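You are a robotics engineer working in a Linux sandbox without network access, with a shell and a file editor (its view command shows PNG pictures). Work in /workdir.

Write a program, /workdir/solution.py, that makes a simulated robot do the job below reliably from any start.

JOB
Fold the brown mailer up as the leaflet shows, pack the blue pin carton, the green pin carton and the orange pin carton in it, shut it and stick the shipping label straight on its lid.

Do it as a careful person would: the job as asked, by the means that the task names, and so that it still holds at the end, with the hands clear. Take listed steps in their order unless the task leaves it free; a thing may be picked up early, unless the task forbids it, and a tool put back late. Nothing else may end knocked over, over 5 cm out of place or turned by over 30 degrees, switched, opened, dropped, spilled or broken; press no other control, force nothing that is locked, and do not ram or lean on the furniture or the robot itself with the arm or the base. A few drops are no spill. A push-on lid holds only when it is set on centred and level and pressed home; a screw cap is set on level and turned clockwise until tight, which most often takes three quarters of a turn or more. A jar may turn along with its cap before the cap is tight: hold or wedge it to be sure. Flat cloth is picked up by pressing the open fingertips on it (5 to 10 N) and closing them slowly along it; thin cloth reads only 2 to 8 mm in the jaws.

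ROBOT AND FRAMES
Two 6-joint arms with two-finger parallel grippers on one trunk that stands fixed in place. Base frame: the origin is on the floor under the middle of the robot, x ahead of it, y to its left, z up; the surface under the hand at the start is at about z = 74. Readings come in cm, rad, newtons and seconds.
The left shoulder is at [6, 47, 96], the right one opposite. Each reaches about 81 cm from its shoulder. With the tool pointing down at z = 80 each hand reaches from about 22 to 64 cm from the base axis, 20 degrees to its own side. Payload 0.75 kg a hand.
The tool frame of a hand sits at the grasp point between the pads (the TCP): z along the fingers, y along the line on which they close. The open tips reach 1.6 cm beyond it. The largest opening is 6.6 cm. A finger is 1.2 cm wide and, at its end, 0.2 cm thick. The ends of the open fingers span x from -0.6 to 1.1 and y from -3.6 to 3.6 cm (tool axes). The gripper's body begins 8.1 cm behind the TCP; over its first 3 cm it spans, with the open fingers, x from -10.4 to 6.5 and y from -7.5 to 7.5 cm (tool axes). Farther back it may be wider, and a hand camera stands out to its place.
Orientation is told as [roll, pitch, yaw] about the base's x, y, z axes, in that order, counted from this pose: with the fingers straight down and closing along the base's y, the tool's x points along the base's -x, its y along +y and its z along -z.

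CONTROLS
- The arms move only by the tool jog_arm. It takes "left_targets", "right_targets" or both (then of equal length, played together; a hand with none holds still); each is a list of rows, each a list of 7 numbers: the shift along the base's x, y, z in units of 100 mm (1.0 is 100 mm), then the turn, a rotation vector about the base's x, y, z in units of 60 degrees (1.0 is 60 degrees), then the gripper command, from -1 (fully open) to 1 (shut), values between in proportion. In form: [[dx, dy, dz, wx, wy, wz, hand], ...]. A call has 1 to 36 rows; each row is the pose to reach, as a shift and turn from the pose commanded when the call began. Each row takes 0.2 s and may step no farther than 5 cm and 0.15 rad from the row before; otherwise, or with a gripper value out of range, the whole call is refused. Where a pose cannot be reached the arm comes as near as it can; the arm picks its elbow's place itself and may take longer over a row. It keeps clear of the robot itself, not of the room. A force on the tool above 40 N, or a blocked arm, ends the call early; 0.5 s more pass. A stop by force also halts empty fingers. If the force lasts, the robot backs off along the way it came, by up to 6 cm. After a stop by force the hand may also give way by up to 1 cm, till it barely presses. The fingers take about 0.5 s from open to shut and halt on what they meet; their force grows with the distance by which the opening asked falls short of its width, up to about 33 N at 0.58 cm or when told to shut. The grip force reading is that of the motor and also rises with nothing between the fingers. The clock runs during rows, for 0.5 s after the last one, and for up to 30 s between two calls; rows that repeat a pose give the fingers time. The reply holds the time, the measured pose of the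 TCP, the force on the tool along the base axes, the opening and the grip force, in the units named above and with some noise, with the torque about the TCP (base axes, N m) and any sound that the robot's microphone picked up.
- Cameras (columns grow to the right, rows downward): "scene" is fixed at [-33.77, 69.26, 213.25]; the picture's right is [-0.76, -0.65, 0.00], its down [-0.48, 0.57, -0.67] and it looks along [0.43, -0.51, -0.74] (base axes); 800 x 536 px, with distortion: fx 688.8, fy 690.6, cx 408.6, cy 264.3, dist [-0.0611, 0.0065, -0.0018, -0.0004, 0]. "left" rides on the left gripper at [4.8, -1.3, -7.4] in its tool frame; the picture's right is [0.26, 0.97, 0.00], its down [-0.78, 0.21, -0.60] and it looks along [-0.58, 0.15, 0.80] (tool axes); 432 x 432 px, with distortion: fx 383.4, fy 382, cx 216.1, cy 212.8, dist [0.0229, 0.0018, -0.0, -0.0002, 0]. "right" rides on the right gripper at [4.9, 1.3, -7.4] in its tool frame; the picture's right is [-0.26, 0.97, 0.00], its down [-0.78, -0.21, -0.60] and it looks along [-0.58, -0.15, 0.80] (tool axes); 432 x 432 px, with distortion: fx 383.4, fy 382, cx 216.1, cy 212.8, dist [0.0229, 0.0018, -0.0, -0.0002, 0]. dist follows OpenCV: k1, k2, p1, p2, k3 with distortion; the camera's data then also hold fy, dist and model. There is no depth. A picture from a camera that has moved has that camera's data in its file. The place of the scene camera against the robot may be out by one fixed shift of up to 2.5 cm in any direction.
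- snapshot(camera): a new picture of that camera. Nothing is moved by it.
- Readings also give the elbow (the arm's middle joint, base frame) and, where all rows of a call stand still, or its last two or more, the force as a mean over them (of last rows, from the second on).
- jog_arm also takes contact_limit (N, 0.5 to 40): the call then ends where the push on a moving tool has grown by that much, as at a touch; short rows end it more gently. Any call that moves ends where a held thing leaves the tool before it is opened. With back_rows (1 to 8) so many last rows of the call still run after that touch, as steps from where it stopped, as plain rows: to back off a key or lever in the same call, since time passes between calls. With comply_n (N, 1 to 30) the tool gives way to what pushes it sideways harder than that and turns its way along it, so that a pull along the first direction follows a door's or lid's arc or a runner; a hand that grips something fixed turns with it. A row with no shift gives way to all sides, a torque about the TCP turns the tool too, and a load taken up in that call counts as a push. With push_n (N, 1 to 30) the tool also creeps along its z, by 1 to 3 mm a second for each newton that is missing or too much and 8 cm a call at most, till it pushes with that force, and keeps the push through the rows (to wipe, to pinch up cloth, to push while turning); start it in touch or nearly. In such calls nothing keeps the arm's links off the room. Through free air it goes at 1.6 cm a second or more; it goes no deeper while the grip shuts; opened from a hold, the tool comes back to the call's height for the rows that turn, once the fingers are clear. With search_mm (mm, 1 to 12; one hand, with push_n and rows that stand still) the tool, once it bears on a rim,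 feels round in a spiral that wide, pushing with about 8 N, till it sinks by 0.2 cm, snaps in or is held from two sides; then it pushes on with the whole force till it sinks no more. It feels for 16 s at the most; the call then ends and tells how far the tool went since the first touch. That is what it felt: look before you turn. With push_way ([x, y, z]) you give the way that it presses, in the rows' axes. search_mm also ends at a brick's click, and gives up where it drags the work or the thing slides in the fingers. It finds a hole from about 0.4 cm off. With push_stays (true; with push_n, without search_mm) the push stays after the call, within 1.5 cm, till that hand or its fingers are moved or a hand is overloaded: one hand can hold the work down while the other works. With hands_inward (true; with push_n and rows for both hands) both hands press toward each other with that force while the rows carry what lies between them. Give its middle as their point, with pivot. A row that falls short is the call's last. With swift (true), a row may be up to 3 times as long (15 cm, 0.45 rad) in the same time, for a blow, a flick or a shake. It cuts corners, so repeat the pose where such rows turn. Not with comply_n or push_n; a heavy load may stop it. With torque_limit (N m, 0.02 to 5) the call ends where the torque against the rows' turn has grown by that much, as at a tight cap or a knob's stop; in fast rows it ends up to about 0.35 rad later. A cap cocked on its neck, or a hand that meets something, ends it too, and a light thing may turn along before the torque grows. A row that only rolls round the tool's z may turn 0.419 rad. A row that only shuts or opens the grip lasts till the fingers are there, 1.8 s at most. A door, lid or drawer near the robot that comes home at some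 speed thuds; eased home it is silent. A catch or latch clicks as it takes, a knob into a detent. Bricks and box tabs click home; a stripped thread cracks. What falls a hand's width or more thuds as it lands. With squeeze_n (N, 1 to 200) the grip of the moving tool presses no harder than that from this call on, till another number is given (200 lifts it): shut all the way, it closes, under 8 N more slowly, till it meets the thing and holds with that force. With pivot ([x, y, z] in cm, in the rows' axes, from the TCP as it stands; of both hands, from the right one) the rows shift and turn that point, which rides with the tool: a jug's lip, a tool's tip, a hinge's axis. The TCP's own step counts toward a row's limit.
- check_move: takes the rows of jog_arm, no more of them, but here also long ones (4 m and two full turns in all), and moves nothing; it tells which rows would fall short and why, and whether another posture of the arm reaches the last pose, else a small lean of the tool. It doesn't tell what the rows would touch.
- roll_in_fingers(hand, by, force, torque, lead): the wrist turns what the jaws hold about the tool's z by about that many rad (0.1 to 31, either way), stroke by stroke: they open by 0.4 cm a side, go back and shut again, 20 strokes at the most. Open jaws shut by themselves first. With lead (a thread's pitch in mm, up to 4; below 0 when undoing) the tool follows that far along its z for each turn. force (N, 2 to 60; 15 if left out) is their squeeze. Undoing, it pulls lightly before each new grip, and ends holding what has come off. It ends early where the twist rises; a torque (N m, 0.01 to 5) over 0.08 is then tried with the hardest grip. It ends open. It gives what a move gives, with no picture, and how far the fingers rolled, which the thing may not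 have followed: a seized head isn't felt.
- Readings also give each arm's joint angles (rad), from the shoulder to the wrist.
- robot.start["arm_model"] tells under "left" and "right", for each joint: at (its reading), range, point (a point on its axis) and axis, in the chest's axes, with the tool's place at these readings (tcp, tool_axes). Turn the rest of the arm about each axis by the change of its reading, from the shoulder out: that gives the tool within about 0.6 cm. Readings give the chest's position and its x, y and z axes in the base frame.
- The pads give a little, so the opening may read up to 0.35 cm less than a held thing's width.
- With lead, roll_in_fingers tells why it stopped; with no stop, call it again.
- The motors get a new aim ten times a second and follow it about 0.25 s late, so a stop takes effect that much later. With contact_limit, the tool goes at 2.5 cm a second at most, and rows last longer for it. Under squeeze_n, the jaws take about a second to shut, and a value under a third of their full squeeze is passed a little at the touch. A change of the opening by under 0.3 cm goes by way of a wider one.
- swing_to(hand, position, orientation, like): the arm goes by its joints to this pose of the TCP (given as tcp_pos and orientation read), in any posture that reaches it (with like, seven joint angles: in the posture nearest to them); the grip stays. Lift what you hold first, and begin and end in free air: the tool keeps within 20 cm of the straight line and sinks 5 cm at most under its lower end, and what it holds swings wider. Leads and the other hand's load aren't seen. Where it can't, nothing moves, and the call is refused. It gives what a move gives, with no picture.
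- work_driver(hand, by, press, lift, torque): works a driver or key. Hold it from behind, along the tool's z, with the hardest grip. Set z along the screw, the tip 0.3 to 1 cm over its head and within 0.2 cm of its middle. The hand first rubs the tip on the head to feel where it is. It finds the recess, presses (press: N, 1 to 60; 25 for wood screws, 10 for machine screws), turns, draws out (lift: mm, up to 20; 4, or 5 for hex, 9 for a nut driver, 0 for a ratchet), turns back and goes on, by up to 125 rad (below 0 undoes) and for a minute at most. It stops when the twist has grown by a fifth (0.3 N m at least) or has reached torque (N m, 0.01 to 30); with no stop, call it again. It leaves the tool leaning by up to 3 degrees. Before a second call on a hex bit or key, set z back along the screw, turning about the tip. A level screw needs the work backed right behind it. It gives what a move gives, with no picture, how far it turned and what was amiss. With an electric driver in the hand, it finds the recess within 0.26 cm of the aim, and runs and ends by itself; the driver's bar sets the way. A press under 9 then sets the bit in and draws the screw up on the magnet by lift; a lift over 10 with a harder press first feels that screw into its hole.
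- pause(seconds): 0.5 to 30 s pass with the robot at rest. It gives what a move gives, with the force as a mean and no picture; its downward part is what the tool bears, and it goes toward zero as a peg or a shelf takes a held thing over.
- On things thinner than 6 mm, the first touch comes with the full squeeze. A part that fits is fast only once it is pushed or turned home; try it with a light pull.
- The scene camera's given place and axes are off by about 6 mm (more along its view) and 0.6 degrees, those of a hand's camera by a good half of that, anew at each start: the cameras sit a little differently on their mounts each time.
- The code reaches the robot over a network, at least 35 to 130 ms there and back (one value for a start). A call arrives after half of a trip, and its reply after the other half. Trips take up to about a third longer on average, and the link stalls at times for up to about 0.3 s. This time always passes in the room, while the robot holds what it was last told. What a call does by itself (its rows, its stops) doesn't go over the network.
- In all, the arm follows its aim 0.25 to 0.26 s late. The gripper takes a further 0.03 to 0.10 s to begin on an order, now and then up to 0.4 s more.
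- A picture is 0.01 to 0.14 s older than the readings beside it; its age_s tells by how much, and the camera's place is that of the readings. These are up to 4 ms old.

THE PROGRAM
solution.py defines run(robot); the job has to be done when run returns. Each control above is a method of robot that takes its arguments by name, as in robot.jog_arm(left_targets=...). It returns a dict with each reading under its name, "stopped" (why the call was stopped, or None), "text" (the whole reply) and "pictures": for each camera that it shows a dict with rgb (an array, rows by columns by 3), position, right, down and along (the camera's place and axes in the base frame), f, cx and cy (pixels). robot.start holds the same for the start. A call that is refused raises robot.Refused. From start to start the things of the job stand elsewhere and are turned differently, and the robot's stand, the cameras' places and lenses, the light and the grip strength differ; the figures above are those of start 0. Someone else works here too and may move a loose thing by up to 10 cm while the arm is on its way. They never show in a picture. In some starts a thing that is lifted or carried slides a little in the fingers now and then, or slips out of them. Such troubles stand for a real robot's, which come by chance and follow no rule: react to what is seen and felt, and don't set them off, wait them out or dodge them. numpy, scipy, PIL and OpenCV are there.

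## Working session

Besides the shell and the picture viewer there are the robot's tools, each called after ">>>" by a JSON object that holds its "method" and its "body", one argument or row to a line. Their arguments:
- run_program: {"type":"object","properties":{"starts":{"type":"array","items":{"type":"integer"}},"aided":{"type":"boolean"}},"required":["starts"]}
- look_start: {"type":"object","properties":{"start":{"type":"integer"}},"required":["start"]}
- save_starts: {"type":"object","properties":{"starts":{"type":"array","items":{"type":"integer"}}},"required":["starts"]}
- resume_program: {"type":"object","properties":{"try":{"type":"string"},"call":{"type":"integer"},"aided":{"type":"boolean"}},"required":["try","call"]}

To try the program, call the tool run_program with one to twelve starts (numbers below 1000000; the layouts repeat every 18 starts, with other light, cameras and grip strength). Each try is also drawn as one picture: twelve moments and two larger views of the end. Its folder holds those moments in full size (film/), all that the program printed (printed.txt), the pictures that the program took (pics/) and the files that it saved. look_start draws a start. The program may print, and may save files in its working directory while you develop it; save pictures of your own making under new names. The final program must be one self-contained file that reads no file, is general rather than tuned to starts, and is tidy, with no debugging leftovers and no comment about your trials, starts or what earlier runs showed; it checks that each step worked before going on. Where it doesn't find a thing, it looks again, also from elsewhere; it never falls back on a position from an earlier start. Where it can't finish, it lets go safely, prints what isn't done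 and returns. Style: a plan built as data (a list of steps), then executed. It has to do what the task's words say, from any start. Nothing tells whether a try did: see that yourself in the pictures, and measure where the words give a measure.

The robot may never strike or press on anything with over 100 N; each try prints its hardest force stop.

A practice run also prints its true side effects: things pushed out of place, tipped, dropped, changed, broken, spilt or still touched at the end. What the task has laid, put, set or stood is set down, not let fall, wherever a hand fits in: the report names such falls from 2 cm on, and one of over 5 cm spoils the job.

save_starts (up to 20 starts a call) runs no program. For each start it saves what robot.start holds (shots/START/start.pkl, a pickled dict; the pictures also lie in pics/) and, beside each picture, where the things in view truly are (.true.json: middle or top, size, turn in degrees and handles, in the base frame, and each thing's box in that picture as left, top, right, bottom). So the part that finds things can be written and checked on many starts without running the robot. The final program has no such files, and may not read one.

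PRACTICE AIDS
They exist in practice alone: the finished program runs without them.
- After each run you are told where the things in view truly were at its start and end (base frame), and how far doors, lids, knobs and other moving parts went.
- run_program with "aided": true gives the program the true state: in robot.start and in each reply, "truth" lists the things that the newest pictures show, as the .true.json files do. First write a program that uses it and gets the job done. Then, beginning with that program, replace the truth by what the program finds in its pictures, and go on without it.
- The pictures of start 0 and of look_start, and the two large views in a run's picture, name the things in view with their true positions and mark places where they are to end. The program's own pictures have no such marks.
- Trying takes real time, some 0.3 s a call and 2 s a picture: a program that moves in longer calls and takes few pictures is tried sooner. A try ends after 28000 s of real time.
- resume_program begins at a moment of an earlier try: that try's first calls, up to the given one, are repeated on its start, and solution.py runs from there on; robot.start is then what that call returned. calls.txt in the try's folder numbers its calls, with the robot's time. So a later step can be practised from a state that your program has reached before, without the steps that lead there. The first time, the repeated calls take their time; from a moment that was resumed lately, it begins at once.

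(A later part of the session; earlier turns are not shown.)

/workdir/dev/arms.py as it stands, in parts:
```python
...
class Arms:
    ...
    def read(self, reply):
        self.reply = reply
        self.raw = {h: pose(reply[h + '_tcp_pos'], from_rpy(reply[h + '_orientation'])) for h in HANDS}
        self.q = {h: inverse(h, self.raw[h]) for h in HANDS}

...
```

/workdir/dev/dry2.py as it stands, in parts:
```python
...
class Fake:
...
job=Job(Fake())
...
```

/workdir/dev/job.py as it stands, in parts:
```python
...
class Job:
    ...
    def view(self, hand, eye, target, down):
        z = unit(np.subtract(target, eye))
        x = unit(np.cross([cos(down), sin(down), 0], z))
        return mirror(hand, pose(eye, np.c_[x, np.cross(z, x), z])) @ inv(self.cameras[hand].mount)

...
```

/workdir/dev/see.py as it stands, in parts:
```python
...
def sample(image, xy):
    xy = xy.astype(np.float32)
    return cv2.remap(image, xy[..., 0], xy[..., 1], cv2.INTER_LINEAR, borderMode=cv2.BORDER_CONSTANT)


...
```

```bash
        return distances[tuple(np.clip(np.round(carton_line(T)).astype(int), 0, np.subtract(room.shape, 1)).T)].min()

    def good(T):
        return margin(room, T) > 2.5 and any(handy(T @ hold) for hold in carton_holds((0, 14, -10)))

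    def apart(A, B):
        return np.linalg.norm(carton_line(A)[:, None] - carton_line(B), axis=2).min() > 6.3
    spots = [level(x, y, TABLE + 0.8, yaw) for x in range(24, 58, 2) for y in range(30, 68, 2) for yaw in (0, 30, -30, 90)]
    spots = [T for T in spots if margin(edge, T) > 3 and good(T)]

    def place(colours, taken):
        if not colours:
            return []
        now = job.cartons[colours[0]]
        nearest = sorted(spots, key=lambda T: gap(T, now)[0] + 5 * abs(sin(heading(T) - heading(now))))
        free = [T for T in nearest if all(apart(T, other) for other in taken + [job.cartons[c] for c in colours[1:]])]
        for T in [now] * good(now) + free[:6] + free[6::12]:
            rest = place(colours[1:], taken + [T])
            if rest is not None:
                return [(colours[0], T)] * (T is not now) + rest
        return None
    moves = place(sorted(COLOURS, key=lambda c: -job.cartons[c][1, 3]), [])
    if moves is None:
        raise Trouble('there is no room for the cartons')
    return moves


def grasp_carton(job, grip):
    arms = job.arms
    arms.go(free=True, left=way(shifted(grip, 4 * UP), ZERO, 5.5))
    arms.settle('left')
    arms.go(step=2, hold=3, left=[grip, way(None, None, 0.0)])
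    require_carton(job)


def require_carton(job):
    if not 1.3 < job.arms.opening('left') < 3.4:
        raise Trouble('the carton is not in the hand')


def make_room(job):
    """Moves the cartons that lie where the mailer is to be folded."""
    arms = job.arms
    for _ in range(7):
        moves = plan_parking(job)
        if not moves:
            return
        colour, spot = moves[0]
        was = job.cartons[colour]
        find_carton(job, colour)
        now = job.cartons[colour]
        if gap(was, now)[0] > 2:
            continue
        ways = [(now @ hold, spot @ level(0, 0, 0.1, flip) @ hold) for hold in carton_holds((0, 14, -10, 25, 35)) for flip in (0, 180)]
        ways = [(A, B) for A, B in ways if handy(A) and handy(B) and gap(A, B)[1] < 2.2]
        if not ways:
            raise Trouble(f'the {colour} carton is out of reach')
        grip, goal = min(ways[:4], key=lambda w: gap(*w)[1])
        grasp_carton(job, grip)
        arms.go(hold=1, left=[way(shifted(grip, 2.6 * UP), 3 * UP), shifted(goal, 2.6 * UP), shifted(goal, UP), way(goal, -2 * UP)])
        require_carton(job)
        job.cartons[colour] = spot
        arms.go(left=[way(None, ZERO, 5.0), way(), shifted(goal, 6 * UP)])
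    raise Trouble('the cartons are still in the way')


# ---- Folding the tray ----

def blank_hold(job, hand, goal):
    """A place to press on the flat blank, in its frame, that the hand can follow to the goal."""
    s = SIDE[hand]
    for lean, (u, v), azimuth in itertools.product((20, 32, 42), ((0, 13.5), (9, 13), (-3, 16), (3, 22)), (90, 115, 65, 140)):
        hold = tip([u, s * v, CARD], slant(azimuth, lean, azimuth - 180, s), np.array([1.0, 0, 1.6]))
        if all(roomy(hand, shifted(T @ hold, rise * UP)) for T in (job.tray, goal) for rise in (0, 8)):
            return hold
    raise Trouble('the mailer is out of reach')


def place_blank(job):
    """Slides the flat blank to where both hands can work on it."""
    goal = level(32, job.lane, TABLE)
    job.look(HANDS, 'blank')
    for _ in range(3):
        if gap(job.tray, goal)[0] < 1.3 and abs(heading(job.tray)) < 4:
            return
        holds = {h: blank_hold(job, h, goal) for h in HANDS}
        press(job, 10, 4.0, **{h: job.tray @ hold for h, hold in holds.items()})
        paths = {h: [between(job.tray, goal, t) @ inv(job.tray) @ job.arms.aim[h] for t in np.linspace(0, 1, 5)] for h in HANDS}
        job.arms.go(step=1.5, angle=0.06, **{h: [way(B, 4 * unit(B[:3, 3] - A[:3, 3]) - 10 * UP) for A, B in zip(p, p[1:])] + [way(None, -10 * UP)]
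                                             for h, p in paths.items()})
        job.tray = goal
        lift_off(job, *HANDS)
        job.look(HANDS, 'blank')
    raise Trouble('the mailer has not slid into place')


def squeeze_flaps(job, angle=75, load=10.0):
    """Presses on the edges of both side flaps at once, so that they buckle up at their inner creases."""
    arms, slip = job.arms, {h: np.zeros(3) for h in HANDS}

    def finger(hand, a, back=0.0, up=0.0):
        s = SIDE[hand]
        point = [0.5, s * (18.7 + (7.27 + back) * cos(a)), (7.27 + back) * sin(a) + up] + slip[hand]
        return job.aimed(point, slant(90, 10 + 0.2 * a, 0, s), TIP + [0, s * 3.3, 0])

    def note_slip(axis):
        for h in HANDS:
            slip[h] += job.tray[:3, :3].T @ (arms.at(h)[:3, 3] - finger(h, 0)[:3, 3]) * axis

    def thrust(hand, a, force):
        return job.toward([0, -SIDE[hand] * force * cos(a), -force * sin(a)])
    arms.go(free=True, **{h: way(finger(h, 0, 1.0, 6), ZERO, 6.6) for h in HANDS})
    arms.go(step=2, **{h: finger(h, 0, 1.0, 0.6) for h in HANDS})
    arms.settle(*HANDS, within=0.2)
    arms.go(step=0.4, **{h: way(finger(h, 0, 1.0), -7 * UP) for h in HANDS})
    note_slip(UP)
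    arms.go(step=0.3, **{h: [way(finger(h, 0), thrust(h, 0, load) - 5 * UP), way(None, thrust(h, 0, load) - 2 * UP)] for h in HANDS})
    note_slip(V)
    arms.go(step=1, **{h: [way(finger(h, a), thrust(h, a, load - a / 20) + UP * cos(a)) for a in np.linspace(0, angle, 9)[1:]] for h in HANDS})
    arms.go(step=1.5, **{h: way(finger(h, angle, 1.5), ZERO) for h in HANDS})
    job.look(HANDS, 'blank', {h + ' inner': 32 for h in HANDS})
    for hand in HANDS:
        job.require(hand + ' inner', 15)


def pinch_flaps(job, hands, u, lean):
    """Scoops each raised side flap up with the outer finger and pinches it."""
    def path(hand):
        s = SIDE[hand]
        along, normal = -np.array([0, s * cos(FLAP), sin(FLAP)]), np.array([0, sin(FLAP), -s * cos(FLAP)])
        R = turn(normal * np.radians(lean)) @ tool(along, normal)
        outside = [job.aimed([u, s * v, z], R, TIP + [0, s * 3.3, 0]) for v, z in ((27.2, 6), (27.0, 1.2))]
        near, grip = (job.tray @ pose([u, s * 18.7, 0.15] - r * along + s * out * normal, R) for r, out in ((5.1, 1.0), (4.8, 0)))
        return [way(outside[0], ZERO, 6.6), outside[1], near, way(grip, None, 2.0), way(None, None, 0.0)]
    job.arms.go(free=True, **{h: path(h)[0] for h in hands})
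    job.arms.go(step=2, angle=0.14, hold=2, **{h: path(h)[1:] for h in hands})
    job.require_card(*hands)
    job.folds.update({h + ' inner': FLAP for h in hands})


def drop_flap(job, hand):
    job.arms.go(**{hand: [way(None, ZERO, 3.0), way(None, None, 6.0), job.arms.aim[hand] @ pose([0, 0, -7])]})
    job.folds[hand + ' inner'] = 32


def tilted(tray, angle):
    """The mailer tipped up about the crease of its back wall."""
    R = ry(np.radians(angle))
    return tray @ pose(5.65 * U - R @ (5.65 * U), R)


def start_back(job, angle=55):
    """Rocks the blank over the back wall's crease, so that the table bends it; the right hand keeps hold."""
    arms = job.arms
    pinch_flaps(job, HANDS, 3.7, -3)
    grips = {h: inv(job.tray) @ arms.aim[h] for h in HANDS}

    def at(hand, a):
        return way(tilted(job.tray, a) @ grips[hand], job.toward([2, 0, -7] if a > 0 else [0, 0, -2]))
    arms.go(step=2, angle=0.1, hold=6, **{h: [at(h, a) for a in np.linspace(0, angle, 6)] for h in HANDS})
    arms.go(step=2, angle=0.13, **{h: [at(h, a) for a in np.linspace(angle, 0, 5)[1:]] for h in HANDS})
    drop_flap(job, 'left')
    job.holder = 'right'
    bear_down(job, 'right', 12)
    job.look(['left'], 'blank', {'back': 24, 'left inner': 32})
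    job.require('back', 12)


def behind_back(job, hand, a, r=20.0, v=7.0, off=0.7):
    """The shut fingertips behind the back wall or the lid, r from the wall's crease, when that is bent so far."""
    s = SIDE[hand]
    high = blend(a, {30: (95, 63, -90), 60: (100, 75, -90), 90: (88, 73, -90), 120: (70, 68, -80)})
    R = slant(*blend(r, {5.8: (60, 30, -30), 13: (52, 42, -45), 20: high}), s)
    return job.aimed([5.65 + r * cos(a) + off * sin(a), s * v, 0.15 + r * sin(a) - off * cos(a)], R)


def crease_back(job):
    """Lifts the back wall by the lid and presses it far over, so that it springs back to upright."""
    arms, start = job.arms, min(job.folds['back'] - 2, 70)
    arms.go(free=True, left=way(shifted(behind_back(job, 'left', start, 22.6, 15.5, 5.5), 6 * UP), ZERO, 0.0))
    arms.go(left=[behind_back(job, 'left', start, 22.6, v, 5.5) for v in (12, 7.3)])
    arms.go(step=3, left=[behind_back(job, 'left', a, 22.6, 7.3) for a in np.linspace(start, 118, 9)])
    arms.go(step=2.5, left=[behind_back(job, 'left', 120, 13, 5), behind_back(job, 'left', 125, 5.8, 2, 0.5)])
    arms.go(step=1, hold=1, left=[way(behind_back(job, 'left', a, 5.8, 2, 0.4), job.toward([-force * sin(a), 0, force * cos(a)]))
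                                  for a, force in ((140, 9.5), (155, 14), (161, 14))])
    arms.pause(3.5)
    arms.go(step=2.5, left=[way(behind_back(job, 'left', 125, 5.8, 2), ZERO), behind_back(job, 'left', 112, 13, 5), behind_back(job, 'left', 100),
                            behind_back(job, 'left', 75), behind_back(job, 'left', 75, v=22)])
    job.look(['left'], 'tray', {'back': 86})
    job.require('back', 72)


def wall_grip(tray, hand, a, r=5.0, lean=10.0, v=8.0):
    """The jaws round the front wall, which is bent up so far."""
    s = SIDE[hand]
    normal = np.array([sin(a), 0, cos(a)])
    R = turn(normal * np.radians(-s * lean)) @ tool([cos(a), 0, -sin(a)], s * normal)
    return tray @ pose([-5.65 - r * cos(a), s * v, 0.15 + r * sin(a)], R)


def take_front(job, tilt=47):
    """The right hand tips the mailer up, the left one takes the front wall and bends it up against the table."""
    arms, flat = job.arms, job.tray
    grip, raised, goal = inv(flat) @ arms.aim['right'], tilted(flat, tilt), level(43.5, job.lane, TABLE)
    arms.go(free=True, left=way(wall_grip(tilted(flat, tilt + 12), 'left', 0, 13), None, 6.0), right=way(None, -2 * UP))
    arms.go(step=2, angle=0.1, right=[tilted(flat, a) @ grip for a in np.linspace(0, tilt, 5)[1:]])
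    arms.go(step=2, hold=2, left=[wall_grip(raised, 'left', 0, 10), wall_grip(raised, 'left', 0), way(None, None, 2.0), way(None, None, 0.0)])
    job.require_card('left')
    drop_flap(job, 'right')
    job.holder = 'left'
    path = [wall_grip(tilted(between(flat, goal, t), tilt * k), 'left', a) for t, k, a in ((0.4, 0.75, 20), (0.8, 0.4, 45), (1, 0.1, 75))]
    arms.go(step=2, left=path, right=[way(), way(), shifted(arms.aim['right'], [0, -3, 6])])
    job.tray = goal
    arms.go(step=1, hold=8, left=[way(wall_grip(goal, 'left', 90), -5 * UP), wall_grip(goal, 'left', 104)])
    arms.go(step=1, left=wall_grip(goal, 'left', 90))
    bear_down(job, 'left', 14)
    job.look(['right'], 'tray', {'front': 86, 'right inner': 32})
    job.require('front', 70)


def upright(job, gain, limit):
    """The turn about its foot, in the mailer's frame, that sets the front wall upright."""
    foot, R = np.array([-5.65, 0, 0.15]), ry(np.radians(np.clip(gain * (87.5 - job.folds['front']), -limit, limit)))
    return pose(foot - R @ foot, R)


def shift_tray(job, x, y, force):
    """The hand that holds the front wall slides the mailer there, and bears down on it with this force."""
    arms, hand = job.arms, job.holder
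    goal = level(x, job.lane if y is None else y, TABLE)
    arms.go(step=1.5, **{hand: [way(arms.at(hand), -3 * UP), goal @ upright(job, 1, 6) @ inv(job.tray) @ arms.at(hand)]})
    job.tray = goal
    if force:
        bear_down(job, hand, force)
        job.look([OTHER[hand]])


def release_wall(job):
    arms, hand = job.arms, job.holder
    arms.go(**{hand: [way(None, ZERO), way(None, None, 3.0), way(), arms.aim[hand] @ pose([0, 0, -7])]})
    arms.go(free=True, **{hand: aside(hand)})
    job.holder = None


def take_wall(job, hand):
    arms = job.arms
    job.look([hand])
    grip = wall_grip(job.tray, hand, job.folds['front'] + 2, 5.0, 14, 6.0)
    arms.go(free=True, **{hand: [way(shifted(grip, job.toward([-2, SIDE[hand] * 4, 7])), ZERO, 3.5), shifted(grip, 5.5 * UP)]})
    arms.go(step=2, hold=2, **{hand: [grip, way(None, None, 0.0)]})
    job.require_card(hand)
    job.holder = hand
    job.look([OTHER[hand]])


# For each bend of an ear: the tool's azimuth, lean and roll, and the fingertip's height and distance from the crease.
EAR_WAYS = {
    'back': {-30: (77, 52, 104, 2.8, 4.4), 10: (86, 50, 106, 3.0, 4.4), 35: (94, 47, 109, 3.1, 4.4), 55: (101, 44, 112, 3.1, 4.3), 75: (103, 38, 123, 3.3, 4.3),
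             95: (107, 41, 138, 3.3, 4.3), 115: (107, 51, 198, 3.4, 4.3), 135: (110, 53, 208, 3.2, 4.3), 155: (111, 55, 215, 2.9, 4.2)},
    'front': {-28: (105, 50, 135, 3.6, 4.3), 90: (96, 48, 135, 3.6, 4.3), 155: (80, 54, 135, 3.6, 4.3)}}


def fold_ear(job, hand, wall):
    """Sweeps the ear far in with the shut fingers, so that it springs back to a right angle."""
    arms, s, name = job.arms, SIDE[hand], f'{hand} {wall} ear'

    def finger(a, up=0.0):
        *lean, h, r = blend(a, EAR_WAYS[wall])
        point = [(5.65 + h) * (1 if wall == 'back' else -1), s * (10.49 + r * cos(a) + 0.6 * sin(a)), 0.15 + r * sin(a) - 0.6 * cos(a)]
        return job.aimed(apply(panel_frames({wall: 87})[wall], point) + [0, s * 0.015 * max(-a, 0), up], slant(*lean, s))
    start = finger(-50 if wall == 'back' else -28)
    outside = shifted(start, job.toward([0, s * 2, 4]))
    arms.go(free=True, **{hand: [way(shifted(outside, job.toward([0, s * 2, 6])), ZERO, 0.0), outside]})
    arms.go(step=2, **{hand: start})
    arms.go(step=1.3, hold=6, **{hand: [finger(a) for a in (-25, -5, 15, 35, 55, 75, 95, 115, 135, 155, 168)]})
    arms.go(step=1.5, **{hand: [finger(135), finger(115), finger(95), finger(72, 0.5)]})
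    arms.go(**{hand: shifted(arms.aim[hand], job.toward([-1, s * 6, 7]))})
    job.look([hand], 'tray', {name: 86})
    job.require(name, 65)


def raise_side(job, hand):
    """Lifts the side wall to upright by its flap, which starts its crease, and lets it sink back half way."""
    arms, s = job.arms, SIDE[hand]

    def grip(outer, flap, r, lean=12, width=0.0):
        along, normal = -np.array([0, s * cos(flap), sin(flap)]), np.array([0, sin(flap), -s * cos(flap)])
        hinge = np.array([-3.5, s * (10.82 + 7.31 * cos(outer)), 0.15 + 7.31 * sin(outer)])
        R = turn(normal * np.radians(-lean)) @ tool(along, normal)
        return way(job.aimed(hinge - r * along, R, TIP + [0, s * max(width - 0.3, 0) / 2, 0]), None, width)
    pinch_flaps(job, [hand], -3.0, 0)
    arms.go(step=1.5, hold=2, **{hand: [grip(25, 64, 3.8, 3), grip(55, 70, 3.9, 5), grip(88, 82, 3.9)]})
    arms.go(step=2, **{hand: [grip(56, 76, 3.9), grip(50, 74, 3.9, 12, 3.0), grip(48, 72, 9.5, 12, 4.0)]})
    job.folds.update({hand + ' outer': 48, hand + ' inner': 30})


def square_walls(job, hand):
    """Nudges the back wall and turns the front wall upright, so that the side wall can close over their ears."""
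    arms, holder = job.arms, job.holder
    arms.go(free=True, **{hand: [way(shifted(arms.aim[hand], job.toward([-3, SIDE[hand] * 10, 1])), ZERO, 0.0), behind_back(job, hand, 62, v=24)]})
    arms.go(**{hand: [behind_back(job, hand, a) for a in (62, 80, 93, 93, 70)] + [behind_back(job, hand, 70, v=24)]})
    job.look([hand], 'tray', {'back': 87, hand + ' outer': 48, hand + ' inner': 30})
    job.require(hand + ' outer', 30)
    if abs(job.folds['front'] - 86.5) > 1.5:
        arms.go(hold=1, **{holder: job.tray @ upright(job, 0.75, 7) @ inv(job.tray) @ arms.aim[holder]})
        job.look([hand])


# For each bend of the side flap: the tool's lean outward and backward, and the outer fingertip's depth and place along the wall.
CALIPER = {65: (50, 10, 2.3, -2.0), 80: (40, 11, 2.3, -2.0), 95: (26, 15, 2.3, -1.8), 110: (20, 17, 2.5, -1.5),
           130: (15, 22, 3.1, -1.0), 160: (8, 26, 3.1, -0.4), 180: (0, 28, 3.1, 0)}


def caliper(job, hand, bend, width=None, out=0.0, up=0.0, steeper=0.0):
    """The jaws astride the side wall's top, one tip on the outer wall and one on the flap, which is bent in so far."""
    s = SIDE[hand]
    lean, back, depth, u = blend(bend, CALIPER)
    R = rx(-s * np.radians(lean - steeper)) @ ry(-np.radians(back)) @ DOWN
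    if width is None:
        width = min((depth * sin(bend) + 0.33 + np.interp(bend, (65, 180), (0, 0.6))) / -cos(bend + lean), 6.6)
    return way(job.aimed([u, s * (11.0 + out), 7.5 - depth + up], R, TIP + [0, s * width / 2, 0]), None, width)


def astride(job, hand, lean, slack=0.0, down=0.0, reach=1.3, up=0.0):
    """The inner pad across the side wall's top edge and the outer fingertip against the wall."""
    s = SIDE[hand]
    R = rx(-s * np.radians(lean)) @ ry(-np.radians(np.interp(lean, (0, 55), (26, 8)))) @ DOWN
    apart = (0.95 + reach * sin(abs(lean))) / cos(lean)
    T = job.aimed([-0.5, s * 10.0, 7.7 + up], R, TIP - [0, s * (apart + max(slack, 0)) / 2, reach])
    return way(T, job.toward([0, -s * down * lean / 160, -down]), max(apart + slack, 0.0))


def roll_side(job, hand):
    """Rolls the side wall over the ears and squeezes its flap down inside."""
    arms = job.arms
    arms.go(free=True, **{hand: caliper(job, hand, 65, 1, 12.5, 6.5, 10)})
    arms.go(step=2, **{hand: [caliper(job, hand, 65, *k) for k in ((1, 11, 1, 10), (1, 8, -2.0, 4), (3, 5.5, -1.6), (6.6, 3.5, -1.0))]})
    for stage in ((65,), (80, 95), (110, 130), (145, 160)):
        arms.go(step=1.2, **{hand: [caliper(job, hand, bend) for bend in stage]})
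    arms.options = {'squeeze_n': 24}
    arms.go(step=1, hold=3, **{hand: [astride(job, hand, 10, 0.6, reach=2.6), astride(job, hand, 10, -2, 4, 2.6)]})
    arms.go(step=0.3, angle=0.05, hold=2, **{hand: [astride(job, hand, 8, -2, 26, 2.8), astride(job, hand, 0, -2, 30, 3.6)]})
    thickness = arms.opening(hand)
    arms.options = {'squeeze_n': 200}
    arms.go(**{hand: [astride(job, hand, 0, -2, 0, 3.6), astride(job, hand, 0, 1.5, 0, 3.6)]})
    job.folds.update({hand + ' outer': 90, hand + ' top': 70, hand + ' inner': 105})
    if not 0.6 < thickness < 1.6:
        raise Trouble(f'the {hand} wall has not closed')


def bear_on(job, hand, stages):
    """Presses stage by stage, each from where the hand has got to; tells whether the tabs were heard to click."""
    arms, slip = job.arms, np.zeros(3)
    for stage in stages:
        arms.go(step=0.5, angle=0.09, hold=1, **{hand: [way(shifted(T, slip), *rest) for T, *rest in (astride(job, hand, *k) for k in stage)]})
        slip += arms.at(hand)[:3, 3] - arms.aim[hand][:3, 3]
        if 'click' in arms.reply['text']:
            return True
    return False


def lock_side(job, hand):
    """Flattens the side wall's top and pushes the flap down till its tabs click into the base."""
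    arms = job.arms
    arms.go(step=1.2, **{hand: [astride(job, hand, 15, 1.5, reach=2.2, up=0.3), astride(job, hand, 40, 1.5, up=1.0),
                                astride(job, hand, 63, 0.6, reach=1.0, up=1.3), astride(job, hand, 63, -0.5, 3, 1.0, 0.8)]})
    locked = bear_on(job, hand, ([(63, -0.5, 12, 1.0, 0.3), (62, 0.3, 30, 1.0)], [(57, 0.3, 33, 1.0)], [(52, 0.2, 33, 1.0)], [(47, 0.1, 32, 1.0)]))
    arms.go(step=1.2, **{hand: [astride(job, hand, 47, 0.8, 0, 1.0, 0.3), astride(job, hand, 20, 1.5, 0, 2.2), astride(job, hand, 3, 1.3, 0, 3.2)]})
    if not locked:
        arms.options = {'squeeze_n': 24}
        arms.go(hold=4, **{hand: astride(job, hand, 3, -2, 0, 3.2)})
        locked = bear_on(job, hand, [[(lean, -2, down, 3.2)] for lean, down in ((6, 24), (2, 29), (6, 31), (0, 33), (5, 34), (-2, 34), (8, 34))])
    arms.options = {'squeeze_n': 200}
    arms.go(**{hand: [way(None, ZERO), way(None, None, 3.0), way(), astride(job, hand, 0, 2, up=5)]})
    if not locked:
        raise Trouble(f'the {hand} wall has not clicked home')
    job.folds.update({hand + ' top': 80, hand + ' inner': 100})
    job.look([hand])


# ---- Packing ----

def pack_carton(job):
    """Sets the next carton down in the tray, on those that are in it already."""
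    arms = job.arms
    colour = min((c for c in COLOURS if c not in job.packed), key=lambda c: job.cartons[c][1, 3])
    job.look(['left'])
    find_carton(job, colour)
    now, rest = job.cartons[colour], CARD + 0.85 + CARTON[2] * len(job.packed)
    holds = [hold for hold in carton_holds((14, 0, -10)) if handy(now @ hold) and gap(now @ hold, level(0, 0, 0, -90) @ carton_holds([0])[0])[1] < 2.4]
    if not holds:
        raise Trouble(f'the {colour} carton is out of reach')
    grip = now @ holds[0]

    def spot(u, v, z):
        return job.tray @ pose([u, v, z], ry(-np.radians(3))) @ level(0, 0, 0, -90 if holds[0][0, 0] < 0 else 90) @ holds[0]
    grasp_carton(job, grip)
    arms.go(left=[way(shifted(grip, 2.6 * UP), 3 * UP), spot(-4, 26, 3.5), spot(-4, 22, 10.3), spot(-3, 0, 10.3), spot(-0.9, 0, 9.8)])
    require_carton(job)
    arms.settle('left')
    arms.go(step=1.5, left=[spot(-0.7, 0, rest + 0.5), way(spot(-0.7, 0, rest), -2 * UP)])
    arms.go(step=2, left=[way(None, ZERO, 3.6), way(), spot(-0.9, 0, 9), spot(-4, 6, 11)])
    job.packed.append(colour)


# ---- Shutting ----

def fold_tuck(job):
    """Takes the tuck flap, starts the lid's crease with it and then folds it over."""
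    arms = job.arms

    def grip(lid, a, back=0.0):
        R = tool([-cos(65), -sin(65), 0], UP)
        return job.on_panel('tuck', {'lid': lid, 'tuck': a}) @ pose(np.array([28.2, 8.0, 0.15]) - back * R[:, 2], R)
    job.look(['left'], 'lid')
    lid, tuck = job.folds['lid'], job.folds['tuck']
    arms.go(free=True, left=[way(shifted(grip(lid, tuck, 7), [-4, 4, 0]), ZERO, 5.0), grip(lid, tuck, 7)])
    arms.go(step=2, hold=2, left=[grip(lid, tuck), way(None, None, 1.5), way(None, None, 0.0)])
    job.require_card('left')
    arms.go(step=1.5, hold=2, left=[way(grip(b, 0), -5 * UP) for b in (15, 30, 45)])
    arms.go(step=2, left=[grip(b, 0) for b in (25, 5, -8)])
    arms.go(step=1.5, left=[way(grip(-3, a), ZERO) for a in range(20, 121, 20)])
    arms.go(step=2, left=[grip(-3, 95), grip(-3, 72), way(None, None, 4.0), way(), grip(0, 68, 7)])
    job.look(HANDS, 'lid', {'tuck': 54, 'lid': 5})
    job.require('tuck', 35)


def start_wings(job):
    """Pinches both wings of the lid and starts their creases."""
    arms = job.arms

    def grip(hand, a, back=0.0, by=ZERO):
        R = tool([-sin(68), -cos(68), 0], -UP)
        T = job.on_panel(hand + ' wing', {hand + ' wing': a}) @ mirror(hand, pose(np.array([18.8, 14.5, 0.15]) - back * R[:, 2], R))
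        return shifted(T, job.toward(np.multiply(by, [1, SIDE[hand], 1])))
    now = {h: job.folds[h + ' wing'] for h in HANDS}
    arms.go(free=True, **{h: [way(grip(h, now[h], 6, [0, 8, 2]), ZERO, 5.0), grip(h, now[h], 1, [0, 5, 1])] for h in HANDS})
    arms.go(step=2, hold=2, **{h: [grip(h, now[h]), way(None, None, 1.5), way(None, None, 0.0)] for h in HANDS})
    job.require_card(*HANDS)
    arms.go(step=1.5, **{h: [grip(h, a) for a in (20, 40, 60)] for h in HANDS})
    arms.go(step=2, **{h: [grip(h, 35), way(None, None, 4.5), way(), grip(h, 30, 1, [-2, 5, 1])] for h in HANDS})
    job.look(HANDS, 'lid', {h + ' wing': 28 for h in HANDS})
    for hand in HANDS:
        job.require(hand + ' wing', 12)


def guide_wings(job):
    """Holds the wings bent in while tipping the lid forward, till they stand inside the side walls."""
    arms, now = job.arms, job.folds['lid']

    def vee(hand, a, lid, clear=0.0, off=0.15, r=3.3):
        steep, askew = blend(a + lid, {30: (33, 14), 110: (21, 13), 160: (19, 22)})
        R = tool([-sin(steep), -cos(askew) * cos(steep), sin(askew) * cos(steep)], [0, sin(askew), cos(askew)])
        point = np.array([20, 9.7 + r * cos(a) + off * sin(a), 0.15 + r * sin(a) - off * cos(a)])
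        width = np.clip((point[2] + clear) / R[2, 1], 0, 6.6)
        return way(job.on_panel('lid', {'lid': lid}) @ mirror(hand, tip(point, R, TIP + [0, width / 2, 0])), None, width)
    arms.go(free=True, **{h: vee(h, -15, now, 3, 0.5, 9) for h in HANDS})
    arms.go(step=1.5, **{h: [vee(h, -5, now, 3, 0.8, 4)] + [vee(h, a, now, c) for a, c in ((30, 2), (65, 1.5), (90, 1), (110, 0.3))] for h in HANDS})
    arms.go(step=1.2, hold=2, **{h: [vee(h, 110, lid) for lid in (12, 25, 38, 52)] for h in HANDS})
    arms.go(step=1.5, **{h: [vee(h, 95, 42, 1.0), vee(h, 80, 36, 2.5, 3), vee(h, 60, 32, 2.5, 7)] for h in HANDS})
    job.look(HANDS, 'lid', {'lid': 29, **{h + ' wing': 88 for h in HANDS}})
    for hand in HANDS:
        job.require(hand + ' wing', 75)


def shut_lid(job):
    """With one fingertip on the lid and one on the tuck flap, steers the flap in behind the front wall and presses the lid home."""
    arms, now = job.arms, job.folds['lid']

    def spot(name, lid, tuck, u, off):
        return apply(panel_frames({**job.folds, 'lid': lid, 'tuck': tuck})[name], [u, 3.0, -off])

    def vee(lid, tuck, off=0.0, r=3.8):
        A, B = spot('lid', lid, tuck, 20.4, off), spot('tuck', lid, tuck, 23.88 + r, off)
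        y = unit(A - B)
        z = turn(-y * np.radians(np.interp(lid + tuck, (100, 180), (38, 0)))) @ np.cross(-y, V)
        return way(job.aimed((A + B) / 2, tool(z * -np.sign(z[2]), y)), None, min(np.linalg.norm(B - A), 6.6))

    def on_lid(lid, off=0.0, force=0.0):
        return way(job.aimed(spot('lid', lid, 0, 22.3, off), ry(-np.radians(12)) @ rz(np.pi / 2) @ DOWN, TIP + [0, 0.5, 0]), -force * UP, 1.0)
    arms.go(free=True, left=way(shifted(vee(now, 64, 0.8)[0], [0, 4, 6]), ZERO, 6.6), right=aside('right'))
    arms.go(step=1.5, left=[vee(now, 64, 0.8), vee(38, 70), vee(42, 90), vee(46, 122)])
    arms.go(step=1, left=[vee(55, 122), vee(63, 120)])
    arms.go(step=1, left=[vee(68, 105, r=2.0), vee(73, 98, 0.2, 0.2)])
    arms.go(step=0.6, hold=2, left=[on_lid(78), on_lid(90, force=5), on_lid(92, force=16)])
    arms.go(step=1, left=[on_lid(90), on_lid(90, 7)])
    job.look(HANDS, 'box', {'lid': 90, 'tuck': 90})
    job.require('lid', 84)


# ---- Labelling ----

def label_grip(label, azimuth=75, elevation=25, back=0.0):
    """The jaws on the label's near right corner."""
    R = tool([cos(azimuth) * cos(elevation), sin(azimuth) * cos(elevation), -sin(elevation)], UP)
    return label @ tip(np.array([-4.5, -2.2, 0]) - back * R[:, 2] * [1, 1, 0], R)


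def take_label(job):
    """Pinches the corner of the label that stands out from the feeder and peels it off."""
    arms = job.arms
    find_label(job)
    label = job.label
    slants = [(75, 25), (80, 25), (80, 32), (80, 40), (85, 45), (70, 45)]
    lean = next((k for k in slants if all(roomy('right', label_grip(label, *k, back)) for back in (0, 4))), slants[-1])
    arms.go(free=True, right=[way(shifted(label_grip(label, *lean, 4), 8 * UP), ZERO, 3.0), label_grip(label, *lean, 4)])
    arms.settle('right')
    arms.go(step=1.5, hold=2, right=[label_grip(label, *lean), way(None, None, 1.2), way(None, None, 0.0)])
    arms.go(step=0.7, right=[label_grip(label @ pose(by), *lean) for by in ([-1, 0, 3], [-2, 0, 9])])


def lid_middle(job):
    return job.tray @ pose([0.1, 0, 7.5])


def label_on_lid(job):
    """The label's pose against the middle of the lid, as the left camera sees both."""
    pictures = []
    for view in SIGHTS['box']:
        pictures += job.photograph(left=job.sight('left', *view))
        job.locate(pictures, {})
        found = find_block(pictures, 'label', LABEL, lid_middle(job)[:3, 3] + 0.15 * UP, 6)
        if found is not None:
            return inv(lid_middle(job)) @ found
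    raise Trouble('the label is not on the lid')


def lay_label(job):
    """Lays the label on the lid, shifts it till it lies straight and in the middle, pins it there and lets go."""
    arms, aim = job.arms, lid_middle(job)
    arms.go(right=[label_grip(level(40, -28, 92)), label_grip(aim @ pose([2.0, 2.2, 8]))])
    arms.settle('right')
    arms.go(step=0.7, right=[label_grip(aim @ pose(by)) for by in ([2.0, 2.2, 6], [1.1, 1.3, 4.5], [0.45, 0.6, 3], [0, 0, 1])])
    for _ in range(4):
        off = label_on_lid(job)
        if np.linalg.norm(off[:2, 3]) < 0.4 and abs(heading(off)) < 1.5:
            break
        aim = lid_middle(job) @ inv(level(*off[:2, 3], 0, heading(off))) @ inv(lid_middle(job)) @ aim
        arms.go(step=0.5, angle=0.05, right=label_grip(aim @ pose(UP)))
    press(job, 10, 4.0, left=lid_middle(job) @ tip([2.0, 2.0, 0], slant(100, 25, 90)))
    arms.go(step=0.5, right=[way(label_grip(aim @ pose(1.4 * UP)), None, 1.2), way(), label_grip(aim @ pose(1.2 * UP), back=4)])
    arms.go(right=label_grip(aim @ pose(5 * UP), back=10))
    arms.go(free=True, right=aside('right'))
    lift_off(job, 'left', rise=2)


def stick_label(job):
    """Presses the label down all over, from its middle outward."""
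    arms = job.arms

    def dab(u, width, up, force=0.0):
        return way(lid_middle(job) @ tip([u, 0, up], slant(180, 8, 0)), -force * UP, width)
    arms.go(free=True, left=dab(0, 2.2, 2))
    for width in (2.2, 6.0):
        arms.go(step=1.2, left=[w for u in (0, -1.6, -3.2, -4.8, 1.6, 3.2, 4.8) for w in (dab(u, width, 1.0), dab(u, width, 0, 9), way(), dab(u, width, 1.0))])
    lift_off(job, 'left')
    off = label_on_lid(job)
    if abs(heading(off)) > 8:
        raise Trouble('the label is askew')


def stand_clear(job):
    job.arms.go(free=True, **{h: way(aside(h), ZERO, 6.6) for h in HANDS})


# ---- The plan ----

def side_steps(hand):
    return [(fold_ear, hand, 'back'), (fold_ear, hand, 'front'), (raise_side, hand), (square_walls, hand), (roll_side, hand), (lock_side, hand)]


PLAN = [(survey,), (make_room,), (place_blank,), (squeeze_flaps,), (start_back,), (crease_back,), (take_front,),
        (shift_tray, 42, None, 25), *side_steps('right'), (shift_tray, 38, 0, 0), (release_wall,), (take_wall, 'right'),
        (shift_tray, 42, -2, 25), *side_steps('left'), (shift_tray, 37.5, 2.5, 0), (release_wall,),
        (pack_carton,), (pack_carton,), (pack_carton,), (fold_tuck,), (start_wings,), (guide_wings,), (shut_lid,),
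        (take_label,), (lay_label,), (stick_label,), (stand_clear,)]
E
sed -i 's/^import re$/import itertools\nimport re/' kin.py
cat > dry2.py <<'E'
# python3 dry2.py START [LANE]
import sys,json,glob,pickle
from scipy.spatial import cKDTree
from PIL import Image
src=open('/workdir/dev/dz.py').read()
FILES=['kin.py','arms.py','model.py','see.py','job.py']
for f in FILES: exec(compile(open('/workdir/dev/'+f).read(),f,'exec'))
exec(src[src.index('def loft'):].replace('def hand(','def handpts(').replace('=hand(T,w)','=handpts(T,w)').replace('pr(hand(T,w))','pr(handpts(T,w))'))
np.set_printoptions(precision=1,suppress=True,linewidth=200)
N=int(sys.argv[1]); VERB=len(sys.argv)>2
TR={}
for f in glob.glob(f'/workdir/shots/{N}/pics/*.true.json'):
    for t in json.load(open(f))['things']: TR[t['name']]=t
class Fake:
    Refused=ValueError; start=pickle.load(open(f'/workdir/shots/{N}/start.pkl','rb'))
clock=[0]; ROWS={}; count=[0]; LOW=[]
_commands=Arms.commands
def commands(s,h,rows,moving): ROWS[h]=(rows,moving); return _commands(s,h,rows,moving)
Arms.commands=commands
_go=Arms.go
def go(s,**k):
    _go(s,**k); count[0]+=1; worst={}; m=PART!='tip'; fr=sys._getframe(1); names=[]
    while fr.f_code.co_name!='<module>': names.append(fr.f_code.co_name); fr=fr.f_back
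    F=panel_frames(job.folds) if job.tray is not None and (k.get('free') or names[0] in('pack_carton','lay_label','stick_label')) else {}
    def rep(k,D,i):
        j=np.argmin(np.where(m,D,99))
        if D[j]<worst.get(k,(0.7,))[0]: worst[k]=(D[j],PART[j],i)
    n=len(ROWS['left'][0])
    for i in range(n):
        PP={}
        for h in HANDS:
            T,f,w=ROWS[h][0][i]; P=PP[h]=handpts(T,w)
            if not ROWS[h][1] or all(np.allclose(r[0],T) for r in ROWS[h][0]) and n>1: continue
            q=inverse(h,T); d=np.linalg.norm(T[:3,3]-T[:3,2]*WRIST-[6,47*SIDE[h],96])
            if d>58.8: worst[h[0]+' far']=min(worst.get(h[0]+' far',(0,)),(-d,'',i))
            if d<17: worst[h[0]+' near']=min(worst.get(h[0]+' near',(99,)),(d,'',i))
            if q[4]<0.25: worst[h[0]+' sing']=min(worst.get(h[0]+' sing',(9,)),(q[4],'',i))
            if (q<Q_LOW+0.08).any() or (q>Q_HIGH-0.08).any(): worst[h[0]+' lim']=(0,str(q),i)
            rep(h[0]+' table',P[:,2]-74,i); rep(h[0]+' plate',np.hypot(np.maximum(P[:,0]-19,0),np.maximum(P[:,2]-83,0))-0.5,i)
            if names[-1] not in('take_label',): L=apply(inv(LAB),P); rep(h[0]+' feeder',np.linalg.norm(np.maximum(np.abs(L-[2.6,0,-3.75])-[6,5.9,3.75],0),axis=1)-0.5,i)
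            if names[-1] not in('make_room','pack_carton'):
                for c,C in job.cartons.items():
                    if c not in job.packed: rep(h[0]+' '+c,np.linalg.norm(np.maximum(np.abs(apply(inv(C),P))-[7.8,1.5,0.8],0),axis=1)-0.3,i)
                if h=='left': LOW.append(P[P[:,2]<76.4][:,:2]-[0,job.lane])
            for nm,M in F.items(): rep(h[0]+' '+nm,pdist(apply(inv(job.tray@M),P),PANELS[nm][3]),i)
        gg,ii=cKDTree(PP['left']).query(PP['right'],distance_upper_bound=3); g=gg.min()
        if g<worst.get('hands',(2.0,))[0]: worst['hands']=(g,PART[ii[gg.argmin()]]+'-'+PART[gg.argmin()],i)
    if not VERB: worst={k:v for k,v in worst.items() if k[2:] not in PANELS and k!='hands' and k[2:]!='table'}
    if worst: print(f'  #{count[0]} {names[-1]}/{names[0]}:{sys._getframe(1).f_lineno} n={n}:',' '.join(f'[{k} {v[0]:.1f} {v[1]}@{v[2]}]' for k,v in worst.items()))
Arms.go=go
def joints(h,T):
    q=inverse(h,T)
    if q is None: raise Trouble(f'{h} {T[:3,3]} unreachable')
    return q
def send(s,c,swift,tries=0):
    for h in HANDS:
        prev=s.command[h]
        for T,_ in c[h]:
            d,a=gap(prev,T); prev=T
            if d>(15 if swift else 5) or a>(0.45 if swift else 0.15): print('  ROW TOO LONG',count[0]+1,h,round(d,1),round(a,2))
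        s.command[h]=prev; s.q[h]=inverse(h,s.aim[h])
    clock[0]+=0.2*len(c['left'])+0.65; s.reply={**s.reply,'text':'click' if sys._getframe(3).f_code.co_name=='bear_on' and s.width['left']*s.width['right']==0 and max(s.width.values())==0 else ''}
Arms.send=send
Arms.pause=lambda s,seconds: clock.__setitem__(0,clock[0]+seconds)
Arms.force=lambda s,h:-s.push[h]
Arms.opening=lambda s,h:{'require_card':0.3,'require_carton':3.0,'roll_side':0.9}.get(sys._getframe(1).f_code.co_name,6.6)
Job.snapshot=lambda s,h:None
def locate(s,p,e): s.folds={**s.folds,**e}; return True
Job.locate=locate
def TP(n,o=0): t=TR[n]; return level(*t['centre'],(t['yaw']+o+90)%180-90)
LAB=TP('shipping label',90)
def find_block(p,name,size,mid,span): return (LAB if span>6 else level(*mid,heading(job.tray))) if name=='label' else job.cartons[name]
def survey(job):
    for view in SURVEY: job.photograph(**{h: job.view(h, *view) for h in HANDS})
    job.tray=TP('brown mailer',90); job.tray[2,3]=74; job.folds=dict.fromkeys(NAMES,0.0); job.label=LAB
    job.cartons={c:TP(c+' pin carton') for c in COLOURS}
    feeder = apply(job.label, [[u, v, 0] for u in (-3.4, 8.6) for v in (-5.9, 5.9)]); raw=feeder[:, 1].max() + 35.5
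    job.lane = float(np.clip(raw, 0, 11)); job.table=np.zeros((75,80),bool); job.table[19:66,:int(np.clip(raw+57,46,69))]=1
    print('start',N,'lane',round(job.lane,1),'edge',int(np.clip(raw+57,46,69)))
job=Job(Fake())
import time
for p in [(survey,)]+PLAN[1:]:
    if VERB: print('==',p[0].__name__,p[1:],round(clock[0]),'#',count[0])
    try:
        if p[0] is make_room: t=time.time(); print('  park',[(c,T[:2,3],round(heading(T))) for c,T in plan_parking(job)],round(time.time()-t,1))
        p[0](job,*p[1:])
    except Trouble as t: print('TROUBLE',p[0].__name__,t); break
print('end',round(clock[0]))
if VERB:
    L=np.concatenate(LOW); print({x:L[np.abs(L[:,0]-x)<2][:,1].max().round(1).item() for x in range(16,70,4) if (np.abs(L[:,0]-x)<2).any()})
E
python3 dry2.py 7 v
```

```text
== survey () 0 # 0
  #4 survey/photograph:44 n=5: [r plate 0.2 stub@3]
  #5 survey/photograph:44 n=18: [hands 0.4 stub-stub@8]
TROUBLE survey right [ 44.2 -11.7  98.2] unreachable
end 17
{}
```

```bash
cd /workdir/dev; sed -i "s/return mirror(hand, pose(eye, np.c_\[x, np.cross(z, x), z\])) @ inv(self.cameras\[hand\].mount)/return mirror(hand, pose(eye, np.c_[x, np.cross(z, x), z]) @ inv(self.cameras['left'].mount))/" job.py; python3 dry2.py 7 v
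```

```text
== survey () 0 # 0
start 7 lane 0.0 edge 46
== make_room () 20 # 9Traceback (most recent call last):
  File "/workdir/dev/dry2.py", line 85, in <module>
    if p[0] is make_room: t=time.time(); print('  park',[(c,T[:2,3],round(heading(T))) for c,T in plan_parking(job)],round(time.time()-t,1))
                                                                                                  ~~~~~~~~~~~~^^^^^
  File "job.py", line 210, in plan_parking
    moves = place(sorted(COLOURS, key=lambda c: -job.cartons[c][1, 3]), [])
  File "job.py", line 206, in place
    rest = place(colours[1:], taken + [T])
  File "job.py", line 205, in place
    for T in [now] * good(now) + free[:6] + free[6::12]:
             ~~~~~~^~~~~~~~~~~
TypeError: can't multiply sequence by non-int of type 'numpy.bool'
```

```bash
cd /workdir/dev; sed -i 's/\[now\] \* good(now)/([now] if good(now) else [])/' job.py; python3 - <<'E'
s=open('dry2.py').read()
s=s.replace("job.table=np.zeros((75,80),bool); job.table[19:66,:int(np.clip(raw+57,46,69))]=1\n","job.table=scene_table()\n").replace("'edge',int(np.clip(raw+57,46,69)))","'raw',round(raw),'edge',[int(job.table[x].nonzero()[0].max()) for x in (24,40,56)])")
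s=s.replace("def survey(job):",'''def scene_table():
    d=Fake.start['pictures']['scene']; x,y=np.meshgrid(np.arange(-10,100),np.arange(-80,90),indexing='ij'); P=np.dstack([x,y,0*x+74.0]).reshape(-1,3)
    R=np.array([d['right'],d['down'],d['along']]); px=cv2.projectPoints((P-d['position'])@R.T,np.zeros(3),np.zeros(3),np.array([[d['f'],0,d['cx']],[0,d['fy'],d['cy']],[0,0,1]]),np.array(d['dist']))[0].reshape(*x.shape,2)
    c=np.log(sample(d['rgb'].astype(np.float32),px)+6); m=((c[...,1]-c[...,0]>0.22)&(abs(c[...,2]-c[...,1])<0.16)&(c[...,1]>4.2)).astype(np.uint8); m=cv2.morphologyEx(m,cv2.MORPH_OPEN,np.ones((3,3)))
    hull=cv2.convexHull(np.argwhere(m)[:,::-1].astype(np.int32)); M=cv2.fillConvexPoly(0*m,hull,1)[10:85,80:160]>0; M[:19]=0; M[64:]=0
    return M
def survey(job):''')
open('dry2.py','w').write(s)
E
python3 dry2.py 7 v
```

```text
== survey () 0 # 0
start 7 lane 0.0 raw -11 edge [51, 51, 51]
== make_room () 20 # 9
  park [('blue', array([38., 32.]), 0), ('green', array([52., 44.]), 0)] 0.3
== place_blank () 39 # 19
== squeeze_flaps () 52 # 27
== start_back () 64 # 34
== crease_back () 80 # 42
  #44 crease_back/crease_back:369 n=4: [l lim 0.0 [ 0.4  1.2  0.8  1.3  1.  -1.9]@3]
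== take_front () 105 # 49
== shift_tray (42, None, 25) 124 # 59
== fold_ear ('right', 'back') 129 # 63
== fold_ear ('right', 'front') 151 # 69
== raise_side ('right',) 170 # 75
== square_walls ('right',) 180 # 79
== roll_side ('right',) 189 # 82
== lock_side ('right',) 205 # 91
== shift_tray (38, 0, 0) 226 # 101
== release_wall () 228 # 102
== take_wall ('right',) 231 # 104
== shift_tray (42, -2, 25) 238 # 108
== fold_ear ('left', 'back') 243 # 112
== fold_ear ('left', 'front') 265 # 118
== raise_side ('left',) 284 # 124
== square_walls ('left',) 293 # 128
== roll_side ('left',) 303 # 131
  #139 roll_side/roll_side:530 n=9: [hands 1.4 rail-stub@6]
  #140 roll_side/roll_side:533 n=6: [hands 1.4 rail-stub@0]
== lock_side ('left',) 319 # 140
  #147 lock_side/lock_side:559 n=5: [hands 1.8 rail-stub@0]
  #148 lock_side/bear_on:543 n=6: [hands 1.9 rail-stub@0]
== shift_tray (37.5, 2.5, 0) 339 # 150
== release_wall () 341 # 151
== pack_carton () 345 # 153
  #158 pack_carton/pack_carton:586 n=26: [l lid 0.2 rail@25] [l tuck 0.3 rail@25]
  #159 pack_carton/pack_carton:589 n=7: [l lid 0.0 rail@2] [l tuck 0.3 rail@0]
  #160 pack_carton/pack_carton:590 n=10: [l front 0.6 finger@0] [l lid 0.0 rail@0] [l tuck 0.3 rail@5]
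== pack_carton () 362 # 160
  #165 pack_carton/pack_carton:586 n=23: [l lid 0.2 rail@22] [l tuck 0.3 rail@22]
  #166 pack_carton/pack_carton:589 n=6: [l lid 0.0 rail@2] [l tuck 0.3 rail@0]
  #167 pack_carton/pack_carton:590 n=10: [l lid 0.0 rail@0] [l tuck 0.3 rail@5]
== pack_carton () 379 # 167
  #172 pack_carton/pack_carton:586 n=26: [l lid 0.2 rail@25] [l tuck 0.3 rail@25]
  #173 pack_carton/pack_carton:589 n=5: [l lid 0.0 rail@2] [l tuck 0.3 rail@0]
  #174 pack_carton/pack_carton:590 n=9: [l lid 0.0 rail@0] [l tuck 0.3 rail@4]
== fold_tuck () 395 # 174
== start_wings () 418 # 182
== guide_wings () 428 # 187
== shut_lid () 443 # 192
  #199 shut_lid/photograph:44 n=14: [l tuck 0.0 finger@0]
== take_label () 465 # 199
== lay_label () 476 # 203
  #205 lay_label/lay_label:721 n=13: [r lid 0.3 finger@12] [r tuck 0.4 finger@12]
  #211 lay_label/lay_label:729 n=10: [r lid 0.0 finger@6] [r tuck 0.1 finger@8] [r right wing 0.2 finger@8] [r right top 0.4 finger@9] [r right inner 0.5 finger@9] [r front 0.6 finger@9] [r right outer 0.7 finger@9]
== stick_label () 498 # 214
== stand_clear () 528 # 219
end 530
{28: 14.6, 32: 28.7, 36: 28.7, 40: 26.6, 44: 28.5, 48: 29.5, 52: 29.4, 56: 28.5, 60: 23.1, 64: 22.7}
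```

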